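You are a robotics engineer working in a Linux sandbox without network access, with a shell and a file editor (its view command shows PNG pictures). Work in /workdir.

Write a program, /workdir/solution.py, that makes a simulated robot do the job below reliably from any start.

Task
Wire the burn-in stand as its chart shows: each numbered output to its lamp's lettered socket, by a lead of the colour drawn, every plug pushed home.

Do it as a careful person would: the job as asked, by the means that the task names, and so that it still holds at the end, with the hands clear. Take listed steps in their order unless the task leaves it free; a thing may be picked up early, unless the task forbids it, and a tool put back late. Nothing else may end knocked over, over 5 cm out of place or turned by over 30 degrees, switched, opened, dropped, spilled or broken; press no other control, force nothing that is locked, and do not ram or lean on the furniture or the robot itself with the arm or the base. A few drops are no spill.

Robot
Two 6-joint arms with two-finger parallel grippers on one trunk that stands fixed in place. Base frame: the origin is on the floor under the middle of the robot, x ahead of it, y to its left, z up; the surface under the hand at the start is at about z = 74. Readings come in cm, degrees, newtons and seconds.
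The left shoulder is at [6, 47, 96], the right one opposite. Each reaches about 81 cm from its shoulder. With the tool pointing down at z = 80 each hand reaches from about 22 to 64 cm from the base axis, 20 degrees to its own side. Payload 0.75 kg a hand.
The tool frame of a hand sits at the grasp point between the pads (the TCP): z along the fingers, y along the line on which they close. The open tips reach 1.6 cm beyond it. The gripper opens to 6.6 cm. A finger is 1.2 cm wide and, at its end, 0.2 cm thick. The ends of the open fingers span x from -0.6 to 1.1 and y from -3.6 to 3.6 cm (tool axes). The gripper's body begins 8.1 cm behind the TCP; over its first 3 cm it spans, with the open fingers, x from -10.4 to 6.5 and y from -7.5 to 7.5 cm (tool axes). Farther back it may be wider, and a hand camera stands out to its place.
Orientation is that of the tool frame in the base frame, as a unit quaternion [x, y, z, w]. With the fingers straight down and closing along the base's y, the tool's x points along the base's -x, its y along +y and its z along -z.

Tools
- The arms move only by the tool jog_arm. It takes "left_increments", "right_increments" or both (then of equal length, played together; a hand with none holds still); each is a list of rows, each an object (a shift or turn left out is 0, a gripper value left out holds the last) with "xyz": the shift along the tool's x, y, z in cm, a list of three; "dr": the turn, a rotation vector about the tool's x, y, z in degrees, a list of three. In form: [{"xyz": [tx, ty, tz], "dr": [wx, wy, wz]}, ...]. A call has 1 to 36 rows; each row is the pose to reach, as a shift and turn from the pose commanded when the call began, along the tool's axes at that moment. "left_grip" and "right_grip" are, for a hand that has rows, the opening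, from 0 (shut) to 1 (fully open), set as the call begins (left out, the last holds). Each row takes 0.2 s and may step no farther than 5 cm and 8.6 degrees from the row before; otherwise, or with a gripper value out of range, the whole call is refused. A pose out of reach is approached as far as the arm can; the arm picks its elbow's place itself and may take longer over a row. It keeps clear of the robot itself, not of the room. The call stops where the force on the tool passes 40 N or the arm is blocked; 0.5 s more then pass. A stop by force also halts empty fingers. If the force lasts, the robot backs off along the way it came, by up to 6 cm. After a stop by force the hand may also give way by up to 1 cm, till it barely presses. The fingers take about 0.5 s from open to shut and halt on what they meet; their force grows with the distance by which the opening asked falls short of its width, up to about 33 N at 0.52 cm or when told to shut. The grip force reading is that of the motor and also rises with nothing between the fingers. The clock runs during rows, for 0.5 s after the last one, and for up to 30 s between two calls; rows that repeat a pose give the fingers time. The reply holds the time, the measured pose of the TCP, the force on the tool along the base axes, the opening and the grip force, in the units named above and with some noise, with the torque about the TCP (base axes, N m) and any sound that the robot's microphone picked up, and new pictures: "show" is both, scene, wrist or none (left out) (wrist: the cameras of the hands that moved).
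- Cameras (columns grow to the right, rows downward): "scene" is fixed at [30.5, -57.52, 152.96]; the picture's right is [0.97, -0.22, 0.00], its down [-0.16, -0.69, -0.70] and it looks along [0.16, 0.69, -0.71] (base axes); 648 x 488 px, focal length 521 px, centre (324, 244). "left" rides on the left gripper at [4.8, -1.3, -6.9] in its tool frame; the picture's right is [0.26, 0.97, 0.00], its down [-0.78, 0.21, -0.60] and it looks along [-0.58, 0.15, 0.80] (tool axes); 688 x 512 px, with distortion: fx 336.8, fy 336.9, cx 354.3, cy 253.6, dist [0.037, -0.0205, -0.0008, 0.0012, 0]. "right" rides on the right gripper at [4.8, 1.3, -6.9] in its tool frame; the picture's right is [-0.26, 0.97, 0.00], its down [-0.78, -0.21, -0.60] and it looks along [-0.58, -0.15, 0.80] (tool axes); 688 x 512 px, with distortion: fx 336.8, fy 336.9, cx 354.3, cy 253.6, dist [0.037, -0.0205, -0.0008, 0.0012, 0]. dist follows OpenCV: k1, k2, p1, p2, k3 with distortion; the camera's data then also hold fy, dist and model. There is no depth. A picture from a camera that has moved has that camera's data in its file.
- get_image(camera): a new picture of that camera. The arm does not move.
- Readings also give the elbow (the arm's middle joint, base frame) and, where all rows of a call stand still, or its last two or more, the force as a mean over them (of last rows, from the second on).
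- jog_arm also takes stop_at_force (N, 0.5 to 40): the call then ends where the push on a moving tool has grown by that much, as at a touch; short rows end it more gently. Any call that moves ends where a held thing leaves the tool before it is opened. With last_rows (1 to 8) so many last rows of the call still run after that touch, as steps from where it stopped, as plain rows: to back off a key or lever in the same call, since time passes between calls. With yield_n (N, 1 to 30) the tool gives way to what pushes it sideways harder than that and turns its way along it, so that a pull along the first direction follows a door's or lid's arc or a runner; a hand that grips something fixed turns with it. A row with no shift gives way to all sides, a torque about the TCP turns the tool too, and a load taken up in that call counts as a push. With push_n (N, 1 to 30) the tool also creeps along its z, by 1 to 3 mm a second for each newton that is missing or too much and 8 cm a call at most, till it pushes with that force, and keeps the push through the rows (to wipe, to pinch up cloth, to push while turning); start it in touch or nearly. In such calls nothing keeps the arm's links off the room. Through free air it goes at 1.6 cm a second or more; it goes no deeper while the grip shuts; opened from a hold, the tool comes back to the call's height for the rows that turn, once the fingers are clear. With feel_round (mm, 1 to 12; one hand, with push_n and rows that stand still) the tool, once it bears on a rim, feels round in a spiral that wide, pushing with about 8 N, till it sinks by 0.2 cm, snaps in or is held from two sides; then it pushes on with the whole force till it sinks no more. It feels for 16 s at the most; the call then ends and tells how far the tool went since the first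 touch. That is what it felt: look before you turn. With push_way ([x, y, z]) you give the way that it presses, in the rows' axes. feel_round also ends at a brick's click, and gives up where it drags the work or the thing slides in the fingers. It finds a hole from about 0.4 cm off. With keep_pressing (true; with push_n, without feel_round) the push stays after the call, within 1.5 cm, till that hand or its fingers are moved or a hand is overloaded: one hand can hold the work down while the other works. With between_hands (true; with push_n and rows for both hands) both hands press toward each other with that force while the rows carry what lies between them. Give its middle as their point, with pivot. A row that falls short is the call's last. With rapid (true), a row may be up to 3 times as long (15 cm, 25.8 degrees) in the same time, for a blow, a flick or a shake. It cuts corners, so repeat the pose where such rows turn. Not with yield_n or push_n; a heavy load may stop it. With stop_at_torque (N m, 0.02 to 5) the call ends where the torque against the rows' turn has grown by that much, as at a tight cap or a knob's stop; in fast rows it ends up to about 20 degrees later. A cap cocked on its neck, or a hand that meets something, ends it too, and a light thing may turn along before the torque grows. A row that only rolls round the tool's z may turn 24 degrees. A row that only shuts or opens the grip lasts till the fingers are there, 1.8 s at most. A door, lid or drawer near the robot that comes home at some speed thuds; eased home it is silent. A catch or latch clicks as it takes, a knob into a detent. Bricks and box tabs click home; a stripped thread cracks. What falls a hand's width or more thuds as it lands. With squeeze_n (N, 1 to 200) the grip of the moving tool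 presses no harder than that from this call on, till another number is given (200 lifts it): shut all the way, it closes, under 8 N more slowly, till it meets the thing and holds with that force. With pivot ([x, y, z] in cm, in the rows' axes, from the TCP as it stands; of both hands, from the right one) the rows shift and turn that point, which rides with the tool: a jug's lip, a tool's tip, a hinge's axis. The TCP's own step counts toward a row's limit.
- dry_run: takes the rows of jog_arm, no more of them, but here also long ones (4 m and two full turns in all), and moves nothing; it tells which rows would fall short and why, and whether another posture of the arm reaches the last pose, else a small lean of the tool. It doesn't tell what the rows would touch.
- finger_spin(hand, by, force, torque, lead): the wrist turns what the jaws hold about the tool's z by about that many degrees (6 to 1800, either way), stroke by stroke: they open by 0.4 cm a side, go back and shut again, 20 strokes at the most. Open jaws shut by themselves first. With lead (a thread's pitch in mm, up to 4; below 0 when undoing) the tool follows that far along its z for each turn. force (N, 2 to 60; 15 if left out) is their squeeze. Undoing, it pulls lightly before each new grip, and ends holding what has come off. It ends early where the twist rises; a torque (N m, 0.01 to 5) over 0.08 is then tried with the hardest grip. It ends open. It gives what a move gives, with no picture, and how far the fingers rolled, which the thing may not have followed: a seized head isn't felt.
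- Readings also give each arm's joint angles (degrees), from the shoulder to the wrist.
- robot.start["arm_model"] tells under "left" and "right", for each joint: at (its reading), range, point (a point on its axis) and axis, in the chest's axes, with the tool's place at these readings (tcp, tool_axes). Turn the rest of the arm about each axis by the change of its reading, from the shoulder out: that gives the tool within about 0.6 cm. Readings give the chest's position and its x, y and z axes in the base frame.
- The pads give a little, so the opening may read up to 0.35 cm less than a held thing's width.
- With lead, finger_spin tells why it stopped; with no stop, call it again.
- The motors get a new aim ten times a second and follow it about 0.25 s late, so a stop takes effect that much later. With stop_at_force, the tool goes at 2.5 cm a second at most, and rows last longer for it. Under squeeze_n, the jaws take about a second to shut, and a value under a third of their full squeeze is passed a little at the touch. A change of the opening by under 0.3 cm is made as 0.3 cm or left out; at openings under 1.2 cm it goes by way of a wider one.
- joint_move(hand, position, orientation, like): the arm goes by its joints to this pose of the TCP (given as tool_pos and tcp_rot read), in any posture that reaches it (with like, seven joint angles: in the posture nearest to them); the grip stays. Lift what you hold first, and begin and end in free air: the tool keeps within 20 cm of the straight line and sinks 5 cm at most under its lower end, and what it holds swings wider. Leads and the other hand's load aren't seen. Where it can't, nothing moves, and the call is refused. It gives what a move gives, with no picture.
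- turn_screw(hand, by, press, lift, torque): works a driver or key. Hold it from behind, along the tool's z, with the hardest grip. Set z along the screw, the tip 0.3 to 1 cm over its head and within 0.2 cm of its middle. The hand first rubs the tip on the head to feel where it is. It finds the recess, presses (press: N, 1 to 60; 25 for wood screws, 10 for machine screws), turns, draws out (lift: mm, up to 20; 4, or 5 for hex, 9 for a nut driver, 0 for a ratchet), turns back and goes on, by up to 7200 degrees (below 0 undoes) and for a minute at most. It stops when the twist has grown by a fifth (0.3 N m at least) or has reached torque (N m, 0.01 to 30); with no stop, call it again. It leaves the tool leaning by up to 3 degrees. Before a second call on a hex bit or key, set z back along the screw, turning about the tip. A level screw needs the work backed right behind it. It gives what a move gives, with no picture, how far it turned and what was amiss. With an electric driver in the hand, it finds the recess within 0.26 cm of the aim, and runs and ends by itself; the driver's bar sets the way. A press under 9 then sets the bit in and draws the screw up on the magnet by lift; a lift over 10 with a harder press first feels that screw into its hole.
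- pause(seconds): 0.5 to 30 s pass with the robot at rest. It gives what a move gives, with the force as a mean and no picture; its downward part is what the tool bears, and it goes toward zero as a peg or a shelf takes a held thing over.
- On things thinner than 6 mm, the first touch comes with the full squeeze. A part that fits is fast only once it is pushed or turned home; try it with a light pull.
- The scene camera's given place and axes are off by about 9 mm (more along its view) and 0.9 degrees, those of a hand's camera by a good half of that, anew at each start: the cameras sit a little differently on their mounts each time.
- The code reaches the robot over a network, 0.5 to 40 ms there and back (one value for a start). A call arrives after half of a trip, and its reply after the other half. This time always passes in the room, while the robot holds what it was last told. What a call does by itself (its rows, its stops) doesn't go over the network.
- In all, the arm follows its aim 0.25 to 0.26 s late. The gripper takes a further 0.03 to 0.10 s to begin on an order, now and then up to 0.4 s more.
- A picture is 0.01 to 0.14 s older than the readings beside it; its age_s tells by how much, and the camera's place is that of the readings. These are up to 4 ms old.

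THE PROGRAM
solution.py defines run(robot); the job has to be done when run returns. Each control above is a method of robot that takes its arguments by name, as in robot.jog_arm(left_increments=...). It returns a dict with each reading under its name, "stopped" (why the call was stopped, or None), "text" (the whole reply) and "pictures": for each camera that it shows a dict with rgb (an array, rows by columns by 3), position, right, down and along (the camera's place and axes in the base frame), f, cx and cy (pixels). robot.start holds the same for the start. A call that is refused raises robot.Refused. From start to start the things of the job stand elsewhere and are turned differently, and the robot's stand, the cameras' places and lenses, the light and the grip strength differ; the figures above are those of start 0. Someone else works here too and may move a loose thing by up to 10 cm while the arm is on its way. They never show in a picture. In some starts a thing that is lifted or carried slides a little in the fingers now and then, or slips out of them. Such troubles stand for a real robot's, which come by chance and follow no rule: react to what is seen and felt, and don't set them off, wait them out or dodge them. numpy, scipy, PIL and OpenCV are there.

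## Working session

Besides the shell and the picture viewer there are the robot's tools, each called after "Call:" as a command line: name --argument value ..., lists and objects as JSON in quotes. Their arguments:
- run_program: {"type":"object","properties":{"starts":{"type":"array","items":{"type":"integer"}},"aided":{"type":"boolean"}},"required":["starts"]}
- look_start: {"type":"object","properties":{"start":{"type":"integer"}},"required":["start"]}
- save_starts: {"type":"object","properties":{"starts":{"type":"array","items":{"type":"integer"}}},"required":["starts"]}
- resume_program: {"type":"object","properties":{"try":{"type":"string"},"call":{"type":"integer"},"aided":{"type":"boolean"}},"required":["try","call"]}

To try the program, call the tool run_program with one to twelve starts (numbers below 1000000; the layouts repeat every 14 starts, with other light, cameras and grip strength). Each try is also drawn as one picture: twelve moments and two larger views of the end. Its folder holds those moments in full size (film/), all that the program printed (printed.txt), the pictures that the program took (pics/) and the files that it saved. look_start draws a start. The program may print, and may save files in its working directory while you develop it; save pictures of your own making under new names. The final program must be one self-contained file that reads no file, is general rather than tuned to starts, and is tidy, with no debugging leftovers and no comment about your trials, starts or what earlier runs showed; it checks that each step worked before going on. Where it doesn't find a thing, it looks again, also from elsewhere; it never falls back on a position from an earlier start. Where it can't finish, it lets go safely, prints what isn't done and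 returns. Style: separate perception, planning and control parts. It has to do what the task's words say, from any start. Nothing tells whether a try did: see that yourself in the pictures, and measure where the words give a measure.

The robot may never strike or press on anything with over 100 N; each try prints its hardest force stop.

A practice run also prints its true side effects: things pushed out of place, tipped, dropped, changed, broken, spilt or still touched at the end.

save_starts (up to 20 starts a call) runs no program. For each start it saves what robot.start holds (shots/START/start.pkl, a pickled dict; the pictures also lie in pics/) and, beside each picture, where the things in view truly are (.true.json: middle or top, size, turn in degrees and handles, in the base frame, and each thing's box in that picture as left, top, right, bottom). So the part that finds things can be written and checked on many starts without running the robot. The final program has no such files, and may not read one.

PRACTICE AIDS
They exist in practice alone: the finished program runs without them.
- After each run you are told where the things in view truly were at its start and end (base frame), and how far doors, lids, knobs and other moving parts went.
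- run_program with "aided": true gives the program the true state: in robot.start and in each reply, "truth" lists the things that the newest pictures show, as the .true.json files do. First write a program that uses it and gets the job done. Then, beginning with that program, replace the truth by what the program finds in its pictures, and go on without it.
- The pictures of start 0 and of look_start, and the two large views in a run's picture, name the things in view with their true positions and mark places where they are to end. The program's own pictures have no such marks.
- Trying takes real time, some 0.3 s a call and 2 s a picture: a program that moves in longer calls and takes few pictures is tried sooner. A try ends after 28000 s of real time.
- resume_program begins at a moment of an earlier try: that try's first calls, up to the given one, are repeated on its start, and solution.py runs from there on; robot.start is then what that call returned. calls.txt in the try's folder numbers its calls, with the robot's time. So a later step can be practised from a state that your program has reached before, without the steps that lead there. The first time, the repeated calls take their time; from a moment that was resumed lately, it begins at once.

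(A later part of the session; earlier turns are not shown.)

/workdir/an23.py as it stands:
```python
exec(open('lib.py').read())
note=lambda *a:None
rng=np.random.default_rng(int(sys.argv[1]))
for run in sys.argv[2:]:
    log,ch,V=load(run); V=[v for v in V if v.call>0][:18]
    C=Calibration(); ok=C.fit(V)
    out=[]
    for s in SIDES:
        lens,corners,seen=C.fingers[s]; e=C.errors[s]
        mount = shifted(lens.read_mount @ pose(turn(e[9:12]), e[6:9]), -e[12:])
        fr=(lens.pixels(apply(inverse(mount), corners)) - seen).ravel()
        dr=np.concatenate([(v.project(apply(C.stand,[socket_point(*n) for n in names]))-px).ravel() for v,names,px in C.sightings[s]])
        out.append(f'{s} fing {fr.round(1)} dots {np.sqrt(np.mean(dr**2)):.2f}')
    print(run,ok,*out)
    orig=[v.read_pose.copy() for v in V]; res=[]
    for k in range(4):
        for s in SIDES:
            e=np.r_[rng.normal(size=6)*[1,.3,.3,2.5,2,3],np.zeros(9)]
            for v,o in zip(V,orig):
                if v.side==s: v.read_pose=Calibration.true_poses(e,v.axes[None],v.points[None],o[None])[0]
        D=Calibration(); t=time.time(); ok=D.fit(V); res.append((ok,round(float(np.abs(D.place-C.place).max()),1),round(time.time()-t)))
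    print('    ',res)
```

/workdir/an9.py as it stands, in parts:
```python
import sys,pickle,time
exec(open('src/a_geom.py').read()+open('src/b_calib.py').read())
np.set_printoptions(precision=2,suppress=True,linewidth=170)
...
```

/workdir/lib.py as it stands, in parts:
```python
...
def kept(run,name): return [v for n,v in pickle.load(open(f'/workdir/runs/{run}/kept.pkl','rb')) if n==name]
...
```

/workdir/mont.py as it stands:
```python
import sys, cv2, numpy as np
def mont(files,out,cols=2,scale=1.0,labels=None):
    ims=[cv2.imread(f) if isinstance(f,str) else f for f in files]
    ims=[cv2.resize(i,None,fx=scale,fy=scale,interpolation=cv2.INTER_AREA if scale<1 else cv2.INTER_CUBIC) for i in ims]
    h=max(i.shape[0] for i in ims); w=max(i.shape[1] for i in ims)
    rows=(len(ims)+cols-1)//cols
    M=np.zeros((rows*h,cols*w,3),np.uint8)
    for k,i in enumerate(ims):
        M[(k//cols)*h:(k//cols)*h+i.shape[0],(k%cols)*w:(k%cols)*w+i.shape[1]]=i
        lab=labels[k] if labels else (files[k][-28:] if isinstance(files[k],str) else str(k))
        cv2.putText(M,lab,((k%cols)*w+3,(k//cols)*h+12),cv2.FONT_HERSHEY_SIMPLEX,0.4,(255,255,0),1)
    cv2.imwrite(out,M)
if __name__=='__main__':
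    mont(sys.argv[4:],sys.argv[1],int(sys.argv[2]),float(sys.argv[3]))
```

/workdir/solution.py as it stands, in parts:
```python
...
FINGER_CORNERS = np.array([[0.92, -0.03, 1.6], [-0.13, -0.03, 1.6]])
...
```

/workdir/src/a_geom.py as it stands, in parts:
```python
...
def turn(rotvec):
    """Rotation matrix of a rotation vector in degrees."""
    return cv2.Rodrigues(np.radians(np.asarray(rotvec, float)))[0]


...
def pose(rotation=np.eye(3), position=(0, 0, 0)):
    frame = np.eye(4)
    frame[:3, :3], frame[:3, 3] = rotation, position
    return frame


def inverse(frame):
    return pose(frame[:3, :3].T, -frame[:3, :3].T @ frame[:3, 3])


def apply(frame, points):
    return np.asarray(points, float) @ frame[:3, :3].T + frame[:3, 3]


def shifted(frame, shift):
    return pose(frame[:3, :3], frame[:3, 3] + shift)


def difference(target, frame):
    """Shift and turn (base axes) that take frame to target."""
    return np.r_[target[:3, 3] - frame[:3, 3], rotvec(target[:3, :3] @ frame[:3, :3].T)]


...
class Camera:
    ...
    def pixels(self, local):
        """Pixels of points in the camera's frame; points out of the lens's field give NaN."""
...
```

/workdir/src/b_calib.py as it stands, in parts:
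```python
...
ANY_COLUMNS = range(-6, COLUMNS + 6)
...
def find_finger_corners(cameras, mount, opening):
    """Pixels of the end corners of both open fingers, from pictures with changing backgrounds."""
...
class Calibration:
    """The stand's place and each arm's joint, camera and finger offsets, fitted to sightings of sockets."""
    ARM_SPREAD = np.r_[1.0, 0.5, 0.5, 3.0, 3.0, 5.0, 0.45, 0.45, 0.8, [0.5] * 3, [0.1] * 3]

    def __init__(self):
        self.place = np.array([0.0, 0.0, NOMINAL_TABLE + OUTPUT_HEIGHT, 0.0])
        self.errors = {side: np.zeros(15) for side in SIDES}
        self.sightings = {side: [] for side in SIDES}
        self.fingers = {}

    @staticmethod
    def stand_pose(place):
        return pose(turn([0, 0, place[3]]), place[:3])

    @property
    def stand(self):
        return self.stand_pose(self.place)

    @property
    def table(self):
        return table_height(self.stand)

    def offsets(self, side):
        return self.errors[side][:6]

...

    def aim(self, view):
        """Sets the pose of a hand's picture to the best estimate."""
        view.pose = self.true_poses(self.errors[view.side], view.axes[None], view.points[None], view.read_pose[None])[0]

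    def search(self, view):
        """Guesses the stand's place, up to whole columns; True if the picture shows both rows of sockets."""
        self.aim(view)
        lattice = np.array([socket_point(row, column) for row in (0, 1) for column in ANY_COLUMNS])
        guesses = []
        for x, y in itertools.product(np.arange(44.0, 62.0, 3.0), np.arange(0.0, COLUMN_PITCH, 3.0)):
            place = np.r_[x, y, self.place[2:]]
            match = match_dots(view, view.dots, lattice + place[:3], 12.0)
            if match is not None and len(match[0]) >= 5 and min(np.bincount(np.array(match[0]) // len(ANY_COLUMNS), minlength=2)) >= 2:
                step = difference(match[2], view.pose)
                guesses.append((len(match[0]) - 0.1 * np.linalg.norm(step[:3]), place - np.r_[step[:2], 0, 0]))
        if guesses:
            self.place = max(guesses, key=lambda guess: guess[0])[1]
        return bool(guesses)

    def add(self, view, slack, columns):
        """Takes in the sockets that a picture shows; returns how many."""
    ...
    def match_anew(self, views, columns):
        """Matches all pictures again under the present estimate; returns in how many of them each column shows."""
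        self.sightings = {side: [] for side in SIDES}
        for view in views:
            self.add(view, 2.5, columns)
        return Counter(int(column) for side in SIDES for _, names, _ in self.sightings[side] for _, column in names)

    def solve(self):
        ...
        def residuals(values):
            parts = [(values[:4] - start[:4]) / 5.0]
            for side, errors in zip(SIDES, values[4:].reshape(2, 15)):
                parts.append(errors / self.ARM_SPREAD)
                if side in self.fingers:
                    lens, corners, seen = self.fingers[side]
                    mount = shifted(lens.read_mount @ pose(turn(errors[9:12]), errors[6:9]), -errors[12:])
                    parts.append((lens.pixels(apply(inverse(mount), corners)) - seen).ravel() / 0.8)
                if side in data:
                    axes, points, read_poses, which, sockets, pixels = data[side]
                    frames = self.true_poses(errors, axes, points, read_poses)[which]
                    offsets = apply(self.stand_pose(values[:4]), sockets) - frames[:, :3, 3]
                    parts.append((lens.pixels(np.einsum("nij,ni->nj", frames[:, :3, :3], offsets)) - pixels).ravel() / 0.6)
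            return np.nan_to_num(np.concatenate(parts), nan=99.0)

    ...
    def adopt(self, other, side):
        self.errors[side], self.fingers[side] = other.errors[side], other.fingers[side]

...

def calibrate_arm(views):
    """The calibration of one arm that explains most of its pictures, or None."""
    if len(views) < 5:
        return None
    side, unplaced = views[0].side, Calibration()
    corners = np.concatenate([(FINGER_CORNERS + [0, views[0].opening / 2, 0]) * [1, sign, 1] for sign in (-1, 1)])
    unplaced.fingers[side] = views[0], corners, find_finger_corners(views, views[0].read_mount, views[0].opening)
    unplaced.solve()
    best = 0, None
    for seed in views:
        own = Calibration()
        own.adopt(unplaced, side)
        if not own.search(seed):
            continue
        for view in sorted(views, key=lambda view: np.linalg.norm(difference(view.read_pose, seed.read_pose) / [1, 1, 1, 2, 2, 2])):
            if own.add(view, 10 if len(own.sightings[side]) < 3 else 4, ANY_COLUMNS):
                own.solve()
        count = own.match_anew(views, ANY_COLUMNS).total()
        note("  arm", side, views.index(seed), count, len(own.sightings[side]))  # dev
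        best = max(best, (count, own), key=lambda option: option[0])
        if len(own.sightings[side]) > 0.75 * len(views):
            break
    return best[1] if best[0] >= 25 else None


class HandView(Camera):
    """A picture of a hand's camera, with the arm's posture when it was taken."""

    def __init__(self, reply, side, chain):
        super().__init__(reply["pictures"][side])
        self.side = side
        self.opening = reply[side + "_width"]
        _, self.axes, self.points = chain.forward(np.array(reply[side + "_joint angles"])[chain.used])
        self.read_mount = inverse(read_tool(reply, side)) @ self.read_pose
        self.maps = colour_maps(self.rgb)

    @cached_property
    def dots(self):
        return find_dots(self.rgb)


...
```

```bash
cd /workdir && python3 - <<'EOF'
p='src/b_calib.py'; s=open(p).read()
s=s.replace('''    def search(self, view):''','''    def search(self, view, slack):''')
s=s.replace("lattice + place[:3], 12.0)","lattice + place[:3], slack)")
s=s.replace('''    def aim(self, view):
        """Sets''','''    @staticmethod
    def true_mount(errors, view):
        """The true pose of a hand's camera in the fingers' frame."""
        return shifted(view.read_mount @ pose(turn(errors[9:12]), errors[6:9]), -errors[12:])

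    def aim(self, view):
        """Sets''')
s=s.replace('''                if side in self.fingers:
                    lens, corners, seen = self.fingers[side]
                    mount = shifted(lens.read_mount @ pose(turn(errors[9:12]), errors[6:9]), -errors[12:])
                    parts.append((lens.pixels(apply(inverse(mount), corners)) - seen).ravel() / 0.8)
                if side in data:
''','''                if side not in self.fingers:
                    continue
                lens, corners, seen = self.fingers[side]
                parts.append((lens.pixels(apply(inverse(self.true_mount(errors, lens)), corners)) - seen).ravel() / 0.8)
                if side in data:
''')
a=s.index("def calibrate_arm(views):"); b=s.index("class HandView(Camera):")
s=s[:a]+'''def calibrate_arm(views):
    """The calibration of one arm that explains most of its pictures, or None."""
    if len(views) < 5:
        return None
    lens, side, unplaced = views[0], views[0].side, Calibration()
    corners = np.concatenate([(FINGER_CORNERS + [0, lens.opening / 2, 0]) * [1, sign, 1] for sign in (-1, 1)])
    for _ in range(2):
        mount = unplaced.true_mount(unplaced.errors[side], lens)
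        unplaced.fingers[side] = lens, corners, find_finger_corners(views, mount, lens.opening)
        unplaced.solve()
    best = 0, None
    for slack, seed in itertools.product((12, 20), views):
        own = Calibration()
        own.adopt(unplaced, side)
        if not own.search(seed, slack):
            continue
        for view in sorted(views, key=lambda view: np.linalg.norm(difference(view.read_pose, seed.read_pose) / [1, 1, 1, 2, 2, 2])):
            if own.add(view, slack if len(own.sightings[side]) < 3 else 4, ANY_COLUMNS):
                own.solve()
        count = own.match_anew(views, ANY_COLUMNS).total()
        note("  arm", side, slack, views.index(seed), count, len(own.sightings[side]))  # dev
        best = max(best, (count, own), key=lambda option: option[0])
        if len(own.sightings[side]) > 0.75 * len(views):
            break
    return best[1] if best[0] >= 25 else None


'''+s[b:]
open(p,'w').write(s)
EOF
(OMP_NUM_THREADS=1 python3 an23.py 1 011_start{0,1,2,3} 010_start{0,2} > tmp/a.txt 2>&1 &  OMP_NUM_THREADS=1 python3 an23.py 2 011_start{4,5,6,7} 010_start{3,6} > tmp/b.txt 2>&1; wait); cat tmp/a.txt tmp/b.txt | sed 's/  */ /g'
```

```text
011_start0 True left fing [ 0.3 0. -0.4 0.3 0.2 -0.4 -0.2 0.1] dots 0.25 right fing [-0.2 -0.9 0.4 0.1 0. 0.4 -0. -0.1] dots 0.28
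 [(True, 0.0, 3), (True, 0.1, 2), (True, 0.2, 3), (True, 0.0, 3)]
011_start1 True left fing [ 0.1 -0. 0. 0.3 0.2 -0.5 -0.2 0.2] dots 0.17 right fing [-0.4 -0.5 0.6 0.2 -0.3 -0. 0.3 0.4] dots 0.15
 [(True, 0.0, 2), (True, 0.0, 2), (True, 0.1, 2), (True, 0.0, 2)]
011_start2 True left fing [ 0.2 0.1 -0.3 0.2 0.3 -0.3 -0.4 -0. ] dots 0.17 right fing [-0.2 -0.2 0. 0.2 0. 0.1 0.1 -0.1] dots 0.23
 [(True, 0.0, 2), (True, 0.0, 3), (True, 0.0, 3), (True, 0.0, 2)]
011_start3 True left fing [ 0.6 0.1 -0.3 0.2 0.1 -0.7 -0.3 0.1] dots 0.35 right fing [-0.2 -0.4 0.2 0.2 -0.1 0.2 0.1 0.3] dots 0.23
 [(True, 0.0, 2), (True, 0.0, 2), (True, 0.0, 3), (True, 0.1, 2)]
010_start0 True left fing [ 0.2 0. -0.4 0.3 0.1 -0.3 -0.1 -0. ] dots 0.22 right fing [-0.2 -0.8 0.3 0.1 0.1 0.5 -0. -0.1] dots 0.30
 [(True, 0.1, 3), (True, 0.1, 3), (True, 0.1, 3), (True, 0.0, 3)]
010_start2 True left fing [ 0.2 0.1 -0.4 0.2 0.4 -0.3 -0.3 -0.1] dots 0.16 right fing [-0.2 -0.3 0.1 0.2 -0.3 0.2 0.4 -0.1] dots 0.24
 [(True, 0.0, 3), (True, 0.0, 3), (True, 0.0, 3), (True, 0.0, 3)]
011_start4 True left fing [ 0.8 -0.5 -0.9 1.1 0.1 -0.5 -0.3 0.2] dots 0.33 right fing [ 0.1 0.1 0.2 -0.3 -0.4 0.2 0.3 -0.4] dots 0.33
 [(True, 0.0, 2), (True, 0.0, 2), (True, 0.1, 2), (True, 0.0, 2)]
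011_start5 True left fing [ 0.5 0.2 -0.2 -0.1 0.1 -0.3 -0.2 0. ] dots 0.23 right fing [ 0. -0.3 0.2 0.2 -0.2 -0.1 0.2 0.2] dots 0.18
 [(True, 0.0, 2), (True, 0.0, 2), (True, 0.1, 2), (True, 0.0, 2)]
011_start6 True left fing [ 0.8 -0.4 -0.6 0.9 0.3 -0.5 -0.5 0.4] dots 0.43 right fing [-0.2 -0.1 0.4 0. -0.4 -0. 0.1 0.1] dots 0.24
 [(True, 0.1, 2), (True, 0.0, 2), (True, 0.0, 2), (True, 0.0, 2)]
011_start7 True left fing [ 0.1 0.5 -0.2 -0. -0. -0.4 0.1 -0.2] dots 0.38 right fing [-0. -0.4 0.5 0.4 -0.3 0. 0. -0.1] dots 0.36
 [(True, 0.0, 3), (True, 0.0, 3), (True, 0.0, 3), (True, 0.0, 3)]
010_start3 True left fing [ 0.2 0.2 0.1 0.1 0.2 -0.7 -0.3 0.1] dots 0.36 right fing [-0.2 -0.4 0.2 0.2 -0.1 0.2 0.1 0.2] dots 0.21
 [(True, 0.1, 3), (True, 0.0, 3), (True, 0.1, 3), (True, 0.1, 2)]
010_start6 True left fing [ 0.1 -0. -0. 0.1 0.3 -0.2 -0.4 0.4] dots 0.42 right fing [-0.2 -0.1 0.5 -0.1 -0.4 0.1 0.1 0.1] dots 0.29
 [(True, 0.0, 2), (True, 0.1, 2), (True, 0.1, 2), (True, 0.1, 2)]
```

```bash
cd /workdir && grep -h -E "REACH|STOPPED" runs/011_start*/notes.txt | cut -c1-220 | sed 's/[0-9.]\+/N/g' | sort | uniq -c | sort -rn; python3 - <<'EOF'
exec(open('lib.py').read())
for s in range(8):
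    S=kept(f'011_start{s}','survey')
    if not S: continue
    xs=np.sort([p[1][0,3] for p in S[0][2]]); ys=np.sort([p[1][1,3] for p in S[0][2]])
    allx=np.array([p[1][0,3] for r in S for p in r[2]])
    print(s,len(xs),xs.round(0),ys[[0,-1]].round(),'min ever',np.sort(allx)[:3])
EOF
for s in 2 3 7; do echo == $s; python3 short.py 011_start$s -q; done
```

```text
     15    STOPPED N stopped in row N (right hand): the arm was blocked; the commanded pose is now the measured one
      9    REACH N ["left hand out of reach, approached as far as the arm can: row N (row N: the arm would meet the robot's body; short by N cm and N degrees)"]
      8    STOPPED N stopped in row N (left hand): the held thing left the tool; the commanded pose is now the measured one
      3    STOPPED N stopped in row N (right hand): the held thing left the tool; the commanded pose is now the measured one
      3    REACH N ["right hand out of reach, approached as far as the arm can: row N (row N: the arm would meet the robot's body; short by N cm and N degrees)"]
      1    STOPPED N stopped in row N (right hand): the force on the tool changed by as much as was asked (hand on the robot's body); the commanded pose now lies on the ro
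      1    STOPPED N stopped in row N (left hand): the force on the tool changed by as much as was asked; the commanded pose now lies on the row's line, as far along as th
      1    STOPPED N stopped in row N (left hand): the force on the tool changed by as much as was asked; the commanded pose now lies on the row's line, as far along as t
      1    STOPPED N stopped in row N (left hand): the force on the tool changed by as much as was asked (hand on the robot's body); the commanded pose now lies on the row
      1    STOPPED N stopped in row N (left hand): the arm was blocked; the commanded pose is now the measured one
0 16 [36. 36. 36. 39. 39. 39. 40. 40. 43. 44. 44. 45. 45. 46. 46. 46.] [-25.  44.] min ever [35.98 36.32 36.33]
1 16 [36. 37. 37. 38. 38. 38. 39. 41. 42. 42. 44. 45. 45. 46. 46. 47.] [-31.  44.] min ever [34.43 34.43 34.44]
2 16 [35. 36. 37. 38. 39. 39. 41. 42. 43. 43. 43. 44. 45. 46. 46. 46.] [-30.  41.] min ever [33.33 33.35 33.62]
3 16 [34. 35. 36. 36. 36. 37. 38. 39. 39. 40. 40. 42. 42. 42. 42. 44.] [-31.  42.] min ever [27.53 27.54 27.55]
5 16 [31. 33. 35. 36. 37. 38. 38. 39. 44. 45. 45. 45. 45. 45. 50. 51.] [-38.  40.] min ever [30.59 30.6  30.6 ]
6 16 [36. 37. 37. 39. 40. 41. 41. 41. 42. 43. 44. 44. 45. 45. 45. 45.] [-44.  32.] min ever [32.05 32.06 33.38]
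7 16 [36. 37. 38. 39. 41. 41. 41. 41. 42. 42. 43. 43. 44. 44. 44. 45.] [-33.  44.] min ever [28.37 30.68 30.69]
== 2
   calibrated [9, 7, 4, 4, 6, 7, 6, 5, 7, 8, 3, 0, 5, 5, 7, 5, 6, 5] [0, 1, 2, 3, 4, 5, 6, 7] [50.96 6.91 76.94 0.75] 0.3784947065580
38 L10 y(43,32,0.0) h20 (1, 0) l l28 r0 g0 c0.0
74 L10 y(44,26,-0.0) h23 (0, 1) l l28 r0 g3 c2.4
   SETBACK the plug can't be pushed home as it is held 88
117 L10 y(43,29,0.2) h-15 TOW 38,33>38,40 h-93 l l8 r0 gcord c5.0
156 L10 y(39,36,0.3) h-72 (0, 1) l l28 r0 g0 c0.0
206 L02 r(40,25,0.0) h2 (0, 0) l l22 r0 g6 c1.6
255 L02 r(38,17,0.2) h-77 (1, 2) l l28 r0 g0 c0.0
304 L67 r(43,-27,0.0) h-35 (0, 6) r l28 r0 g0 c0.0
354 L67 r(39,-30,-0.1) h-63 (1, 7) r l28 r0 g0 c0.0
403 L21 y(46,18,0.1) h-56 TOW 34,31>24,31 h79 l l8 r0 gcord c5.0
   REACH 411 ["left hand out of reach, approached as far as the arm can: row 8 (row 8: the arm would meet the robot's body; short by 
   SETBACK the arm was stopped on its way 414
444 L21 y(41,22,0.0) h-26 (0, 2) l l28 r0 g0 c1.4
493 L21 y(40,33,0.1) h35 TOW 35,28>31,28 h57 l l8 r0 gcord c5.0
532 L21 y(34,32,0.2) h69 (1, 1) l l28 r0 g0 c0.0
581 L76 y(43,-21,0.0) h15 TOW 30,-25>22,-30 h10 r Fl0 r0 gcord c5.0
623 L76 y(35,-25,0.0) h24 (0, 7) r l28 r0 g0 c0.5
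677 L76 y(35,-20,0.2) h81 (1, 6) r l28 r0 g0 c0.0
727 L35 r(46,13,0.0) h-13 (0, 3) l l28 r0 g0 c0.0
781 L35 r(45,9,0.1) h2 REL 43,-4 h0 l l38 r0 g0 c3.9
821 L35 r(43,-4,0.1) h-50 REL 37,1 h0 l l28 r0 g0 c3.0
861 L35 r(37,1,0.2) h-36 REL 43,1 h30 r l16 r0 g0 c3.8
902 L35 r(44,0,0.2) h-4 (1, 5) r l28 r0 g0 c0.0
951 L43 y(39,-3,0.0) h16 REL 40,11 h30 r l38 r0 g0 c3.4
991 L43 y(41,-7,0.1) h-40 (0, 4) l l28 r0 g0 c0.0
1041 L43 y(40,11,0.1) h48 (1, 3) l l28 r0 g0 c0.0
S 1177 27 14 of 14 r41?inf
== 3
   calibrated [8, 5, 4, 5, 6, 6, 5, 5, 4, 9, 3, 0, 4, 5, 8, 5, 6, 3] [0, 1, 2, 3, 4, 5, 6, 7] [50.23 6.46 76.95 0.41] 0.5390066634051
38 L10 y(36,27,0.2) h-27 (0, 1) l l16 r0 g2 c1.8
74 L10 y(40,34,0.1) h34 (1, 0) l l28 r0 g0 c0.0
125 L54 r(36,1,0.0) h9 (0, 5) r l28 r0 g0 c0.0
165 L54 r(36,3,0.0) h102 (1, 4) r l35 r12 g0 c1.1
   STOPPED 182 stopped in row 6 (right hand): the arm was blocked; the commanded pose is now the measured one
   HEARD 183 pop
   SETBACK the arm was stopped on its way 187
203 L54 r(44,2,0.4) h44 (1, 4) r l35 r12 g0 c1.1
   STOPPED 225 stopped in row 4 (right hand): the arm was blocked; the commanded pose is now the measured one
   HEARD 226 pop
   SETBACK the arm was stopped on its way 230
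246 L54 r(44,3,0.4) h46 (1, 4) r l35 r12 g0 c1.1
   STOPPED 263 stopped in row 6 (right hand): the arm was blocked; the commanded pose is now the measured one
   HEARD 264 pop
   SETBACK the arm was stopped on its way 268
284 L54 r(44,3,0.4) h45 (1, 4) r l35 r12 g0 c1.1
   STOPPED 301 stopped in row 6 (right hand): the arm was blocked; the commanded pose is now the measured one
   HEARD 302 pop
   SETBACK the arm was stopped on its way 306
322 L54 r(44,2,0.4) h40 (1, 4) r l35 r12 g0 c1.1
   STOPPED 339 stopped in row 6 (right hand): the arm was blocked; the commanded pose is now the measured one
   HEARD 340 pop
   SETBACK the arm was stopped on its way 344
360 L76 y(39,-21,0.2) h-18 (0, 7) r l28 r0 g0 c0.0
396 L76 y(41,-17,0.1) h42 (1, 6) r l16 r0 g2 c1.2
433 L54 r(44,3,0.4) h44 (1, 4) r l35 r12 g0 c1.1
   STOPPED 454 stopped in row 6 (right hand): the arm was blocked; the commanded pose is now the measured one
   HEARD 455 pop
   SETBACK the arm was stopped on its way 459
475 L67 r(44,-27,0.1) h-44 TOW 30,-21>20,-21 h100 r l8 r0 gcord c5.0
   REACH 483 ["right hand out of reach, approached as far as the arm can: row 8 (row 8: the arm would meet the robot's body; short by
   SETBACK the arm was stopped on its way 486
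502 L67 r(36,-22,-0.0) h-17 (0, 6) r l28 r0 g0 c0.0
538 L67 r(36,-27,-0.0) h-65 (1, 7) r l28 r0 g0 c0.0
575 L21 y(42,14,0.0) h-4 (1, 1) l l28 r0 g0 c0.0
610 L21 y(42,8,0.1) h-74 (0, 2) l l28 r0 g0 c0.0
646 L02 r(35,38,0.1) h-16 REL 42,17 h0 l l-0 r0 g0 c4.1
687 L02 r(42,18,0.0) h-23 (1, 2) l l28 r0 g0 c0.5
722 L43 y(39,-6,0.0) h1 TOW 32,-6>25,-6 h-6 l l8 r0 gcord c5.0
762 L02 r(38,39,0.2) h102 (0, 0) l l22 r0 g0 c16.4
798 L43 y(35,-6,0.4) h3 TOW 30,-6>26,-6 h-3 l l8 r0 gcord c5.0
   STOPPED 805 stopped in row 4 (left hand): the held thing left the tool; the commanded pose is now the measured one
   SETBACK the arm was stopped on its way 808
838 L54 r(43,3,0.3) h44 (1, 4) r l35 r12 g0 c1.1
   SETBACK something holds the plug off its socket 854
883 L35 r(40,24,0.1) h12 TOW 26,27>20,31 h-151 l l8 r0 gcord c5.0
   REACH 892 ["left hand out of reach, approached as far as the arm can: row 6 (row 6: the arm would meet the robot's body; short by 
   SETBACK the arm was stopped on its way 895
911 L35 r(34,24,0.2) h-8 REL 42,-2 h0 l l28 r0 g0 c3.0
939 L35 r(36,20,0.2) h71 (0, 3) l l28 r0 g0 c0.0
989 L35 r(43,-2,0.1) h-30 (1, 5) r l22 r0 g0 c0.4
   SETBACK something holds the plug off its socket 1014
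1043 L35 r(42,-9,0.2) h-31 (1, 5) r l28 r0 g3 c0.7
1087 L43 y(35,-6,0.5) h5 TOW 22,-5>22,8 h-38 l l8 r0 gcord c5.0
   REACH 1090 ["left hand out of reach, approached as far as the arm can: row 1 (row 1: the arm would meet the robot's body; short by
   SETBACK the arm was stopped on its way 1093
1109 L43 y(35,-6,0.4) h4 TOW 30,-6>26,-6 h-4 l l8 r0 gcord c5.0
1149 L54 r(43,2,0.1) h38 TOW 40,-5>30,-5 h77 r l8 r0 gcord c5.0
1189 L54 r(31,-3,0.5) h88 (1, 4) r l35 r12 g0 c1.1
   STOPPED 1209 stopped in row 6 (right hand): the arm was blocked; the commanded pose is now the measured one
   HEARD 1210 pop
   SETBACK the arm was stopped on its way 1214
1244 L43 y(28,-5,0.1) h63 REL 42,13 h0 l l-0 r0 g0 c4.5
1271 L43 y(34,-3,0.0) h-81 (0, 4) l l28 r0 g0 c0.0
1326 L43 y(42,13,0.1) h62 (1, 3) l l28 r0 g0 c0.0
1361 L54 r(43,-5,0.2) h12 (1, 4) r l35 r12 g5 c3.2
   STOPPED 1377 stopped in row 6 (right hand): the arm was blocked; the commanded pose is now the measured one
   SETBACK the arm was stopped on its way 1382
1398 L54 r(43,-6,0.2) h-2 TOW 39,-6>35,-6 h26 r l8 r0 gcord c5.0
1424 L54 r(40,-5,0.0) h22 (1, 4) r l35 r12 g0 c1.4
   STOPPED 1449 stopped in row 6 (right hand): the arm was blocked; the commanded pose is now the measured one
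   HEARD 1450 pop
   SETBACK the arm was stopped on its way 1454
1470 L54 r(43,-6,0.1) h5 (1, 4) r l35 r12 g5 c3.0
   STOPPED 1491 stopped in row 6 (right hand): the arm was blocked; the commanded pose is now the measured one
   HEARD 1492 pop
   SETBACK the arm was stopped on its way 1496
1512 L54 r(44,-6,0.1) h3 TOW 37,-9>33,-9 h64 r l8 r0 gcord c5.0
1552 L54 r(38,-6,0.0) h51 REL 36,2 h0 r l16 r0 g0 c3.5
S 1592 27 15 of 15 r1?21 [((0, 5), 21)]
== 7
   calibrated [9, 7, 4, 3, 6, 8, 6, 5, 9, 9, 3, 0, 3, 5, 8, 5, 6, 3] [0, 1, 2, 3, 4, 5, 6, 7] [50.9 5.77 77.1 -0.31] 0.69239540598502
38 L76 y(38,-22,0.2) h19 (0, 7) r l28 r0 g0 c0.2
74 L76 y(38,-18,0.2) h61 (1, 6) r l28 r0 g0 c0.1
119 L67 r(44,-29,0.2) h1 (0, 6) r l28 r0 g0 c0.0
155 L67 r(45,-33,0.2) h-42 (1, 7) r l28 r0 g0 c0.0
191 L10 y(41,28,0.2) h-18 (0, 1) l l28 r0 g0 c1.1
227 L10 y(44,32,0.3) h17 (1, 0) l l28 r0 g0 c0.0
   SETBACK the plug would not go in 284
299 L10 y(43,35,0.3) h18 (1, 0) l l28 r0 g0 c0.0
348 L54 r(41,1,0.2) h-8 (0, 5) r l28 r0 g0 c0.0
388 L54 r(42,5,0.2) h47 (1, 4) r l35 r12 g0 c1.2
   STOPPED 413 stopped in row 6 (right hand): the arm was blocked; the commanded pose is now the measured one
   HEARD 414 pop
   SETBACK the arm was stopped on its way 418
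434 L54 r(44,2,0.3) h34 (1, 4) r l35 r12 g0 c1.2
478 L21 y(44,15,0.3) h-22 (1, 1) l l28 r0 g0 c0.0
525 L21 y(42,10,0.3) h-65 (0, 2) l l28 r0 g0 c0.0
576 L02 r(41,40,0.3) h-14 TOW 28,43>20,43 h-44 l Fl0 r0 gcord c5.0
   REACH 583 ["left hand out of reach, approached as far as the arm can: row 4 (row 4: the arm would meet the robot's body; short by 
   SETBACK the arm was stopped on its way 586
616 L43 y(44,-6,0.3) h-22 TOW 37,-3>27,-3 h-21 l l8 r0 gcord c5.0
655 L43 y(35,-4,0.3) h-20 (1, 3) l l28 r0 g0 c0.0
721 L43 y(40,-8,0.4) h-102 TOW 42,-0>36,11 h-97 l l8 r0 gcord c5.0
   STOPPED 728 stopped in row 5 (left hand): the force on the tool changed by as much as was asked; the commanded pose now lies on th
   SETBACK the arm was stopped on its way 731
761 L43 y(40,-5,0.5) h-97 TOW 42,6>42,19 h-84 l l8 r0 gcord c5.0
800 L43 y(41,8,0.4) h-89 TOW 41,13>37,13 h-94 l l8 r0 gcord c5.0
839 L43 y(37,8,0.4) h-117 TOW 41,16>38,18 h-117 l l8 r0 gcord c5.0
   STOPPED 846 stopped in row 1 (left hand): the held thing left the tool; the commanded pose is now the measured one
   SETBACK the arm was stopped on its way 849
879 L43 y(37,8,0.3) h-118 TOW 41,15>37,17 h-119 l l8 r0 gcord c5.0
   STOPPED 885 stopped in row 6 (left hand): the held thing left the tool; the commanded pose is now the measured one
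   SETBACK the arm was stopped on its way 888
918 L43 y(37,8,0.3) h-117 TOW 39,13>32,13 h-118 l l8 r0 gcord c5.0
957 L43 y(31,10,0.3) h-143 (0, 4) l l28 r0 g0 c0.0
1016 L02 r(39,40,0.3) h-8 REL 43,17 h0 l l-0 r0 g3 c6.7
1056 L02 r(43,17,0.2) h-22 (1, 2) l l28 r0 g0 c0.3
1105 L35 r(43,23,1.5) h-45 TOW 29,31>21,36 h76 l l8 r0 gcord c5.0
   REACH 1112 ["left hand out of reach, approached as far as the arm can: row 8 (row 8: the arm would meet the robot's body; short by
   SETBACK the arm was stopped on its way 1115
1131 L02 r(39,38,0.4) h98 TOW 40,27>40,14 h81 l l8 r0 gcord c5.0
1157 L02 r(39,26,0.4) h94 TOW 40,21>33,21 h97 l l8 r0 gcord c5.0
   STOPPED 1164 stopped in row 2 (left hand): the held thing left the tool; the commanded pose is now the measured one
   SETBACK the arm was stopped on its way 1167
1183 L02 r(39,26,0.4) h94 TOW 40,17>37,11 h104 l l8 r0 gcord c5.0
1209 L02 r(37,19,0.3) h115 TOW 39,14>35,14 h116 l l8 r0 gcord c5.0
   STOPPED 1216 stopped in row 4 (left hand): the held thing left the tool; the commanded pose is now the measured one
   SETBACK the arm was stopped on its way 1219
1235 L02 r(37,19,0.3) h116 TOW 39,15>35,15 h116 l l8 r0 gcord c5.0
1261 L02 r(33,19,0.3) h127 TOW 36,15>30,19 h130 l Fl0 r0 gcord c5.0
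1287 L02 r(28,23,0.2) h144 REL 43,35 h0 l Fl-0 r0 g0 c4.5
1315 L02 r(43,35,0.5) h45 (0, 0) l l22 r0 g0 c0.4
1355 L35 r(34,26,0.2) h-27 REL 40,-8 h-30 l l28 r0 g0 c4.0
1383 L35 r(36,17,0.3) h72 (0, 3) l l28 r0 g0 c0.0
1420 L35 r(40,-7,0.4) h-65 (1, 5) r l22 r0 g0 c0.8
   SETBACK something is in the way of the fingers 1426
1441 L35 r(40,-7,0.4) h-71 (1, 5) r l16 r0 g2 c2.9
   SETBACK something is in the way of the fingers 1448
1463 L35 r(41,-7,0.4) h-68 (1, 5) r l16 r0 g5 c4.4
   SETBACK something is in the way of the fingers 1470
1485 L35 r(41,-7,0.4) h-68 TOW 39,-1>32,-1 h-59 l l8 r0 gcord c5.0
   STOPPED 1491 stopped in row 3 (left hand): the held thing left the tool; the commanded pose is now the measured one
   SETBACK the arm was stopped on its way 1494
1510 L35 r(41,-6,0.4) h-65 TOW 36,3>32,5 h-47 l l8 r0 gcord c5.0
S 1536 14 15 of 15 r-0
```

```bash
cd /workdir && cat an21.py; cat depth.py; time python3 an21.py 011_start7 3 2>&1 | cut -c1-200
```

```text
exec(open('lib.py').read())
run=sys.argv[1]
log,ch,V,C=loadcal(run); out={}
recs=[r for r in kept(run,'survey') if r[1]==14]
for call,n,plugs in recs[::int(sys.argv[2])]+recs[-1:]:
    S=[v for v in V if v.call<call][-n:]
    for c,F,q,sock,cord,doubt in plugs:
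        if sock is None: continue
        home=seated_pose(C.stand,sock)
        fr,m,a=fit_body(S,c,home,[0.5,0.15,0.15,20,3,3])
        fr2,m,a=fit_body(S,c,home,[0.5,0.05,0.05,20,1,1])
        out.setdefault(sock,[]).append((call,(inverse(home)@fr)[:3,3],(inverse(home)@fr2)[0,3],m,a))
    for v in S: v.__dict__.pop('maps',0)
print([c for c,_,_ in recs[::int(sys.argv[2])]])
for s in sorted(out): print(s,' '.join('%5.2f'%o[1][0] for o in out[s]),'|',' '.join('%5.2f'%o[2] for o in out[s][-2:]),out[s][-1][1],'%.2f %.1f'%out[s][-1][3:])
import pickle,sys,glob,numpy as np
def final(run):
    log=pickle.load(open(f'/workdir/runs/{run}/log.pkl','rb')); T={}
    for n,kw,r in log[-16:]:
        for t in r.get('truth',[]):
            if 'plug' in t['name']: T[tuple(np.round(np.array(t['centre'])/2))]=t
    return log,T
if __name__=='__main__':
  for run in sorted(glob.glob(f'/workdir/runs/{sys.argv[1]}_*')):
    run=run.split('/')[-1]; log,T=final(run)
    C=sorted([t['centre'] for t in T.values()],key=lambda c:(c[2]>80,-c[1]))
    print(run,len(C),' '.join('%.2f'%c[0] for c in C))
  print(list(T.values())[0]); print({t['name'] for n,kw,r in log for t in r.get('truth',[])})
[38, 155, 299, 434, 562, 707, 825, 943, 1091, 1183, 1261, 1355, 1441, 1510]
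(0, 0) -0.17 -0.14 -0.17 -0.12 | -0.17 -0.12 [-0.12 -0.05  0.01] 0.92 19.4
(0, 1) -0.26 -0.26 -0.26 -0.26 -0.25 -0.24 -0.26 -0.28 -0.24 -0.27 -0.27 -0.25 -0.24 | -0.23 -0.24 [-0.24 -0.03  0.16] 0.86 17.0
(0, 2) -0.19 -0.19 -0.18 -0.17 -0.17 -0.20 -0.20 -0.19 -0.18 -0.21 -0.19 | -0.20 -0.19 [-0.19 -0.05  0.  ] 0.89 21.1
(0, 3) -0.09 -0.09 -0.08 | -0.09 -0.08 [-0.08 -0.06  0.01] 0.93 16.2
(0, 4) -0.06 -0.05 -0.07 -0.08 -0.06 -0.09 -0.08 | -0.09 -0.08 [-0.08 -0.01  0.11] 0.89 16.3
(0, 5)  0.02 -0.01  0.01 -0.34 -0.34 -0.32 -0.37 -0.36 -0.34 -0.36 -0.48 -0.37 | -0.46 -0.36 [-0.37  0.13  0.16] 0.84 11.9
(0, 6) -0.01  0.00 -0.03 -0.05 -0.04  0.01  0.01 -0.01 -0.04 -0.05 -0.03 -0.02 -0.00 -0.04 |  0.01 -0.04 [-0.04  0.02  0.08] 0.91 15.5
(0, 7) -0.00  0.01  0.03  0.01  0.04  0.02  0.01  0.02  0.02  0.00  0.05  0.02  0.02  0.02 |  0.02  0.01 [ 0.02  0.06 -0.03] 0.91 17.0
(1, 0) -0.27 -0.28 -0.29 -0.28 -0.25 -0.28 -0.27 -0.29 -0.25 -0.31 -0.20 -0.22 | -0.20 -0.22 [-0.22  0.03  0.11] 0.76 14.3
(1, 1) -0.37 -0.33 -0.32 -0.34 -0.35 -0.44 -0.38 -0.34 -0.35 -0.40 -0.31 | -0.38 -0.29 [-0.31 -0.05  0.07] 0.79 13.4
(1, 2) -0.08 -0.10 -0.09 -0.08 -0.08 -0.10 -0.09 | -0.10 -0.09 [-0.09 -0.04 -0.03] 0.82 17.0
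(1, 3) -0.05 -0.09 -0.04 -0.06 -0.01 -0.08  0.01 -0.05 -0.09 -0.01 | -0.11 -0.05 [-0.01  0.04 -0.12] 0.79 10.2
(1, 4) -0.23 -0.28 -0.32 -0.34 -0.32 -0.27 -0.44 -0.39 -0.21 -0.37 -0.46 | -0.34 -0.42 [-0.46 -0.03  0.31] 0.79 10.5
(1, 6) -0.05 -0.06  0.01 -0.07 -0.03 -0.04 -0.03 -0.03 -0.08 -0.05 -0.05  0.01 -0.01 -0.03 | -0.01 -0.02 [-0.03  0.06  0.03] 0.78 9.8
(1, 7)  0.03  0.07  0.11  0.09  0.13  0.07  0.04  0.04  0.03  0.10  0.11  0.04  0.05 |  0.03  0.05 [ 0.05  0.02 -0.04] 0.81 13.0
real	1m13.896s
user	2m16.306s
sys	0m0.760s
```

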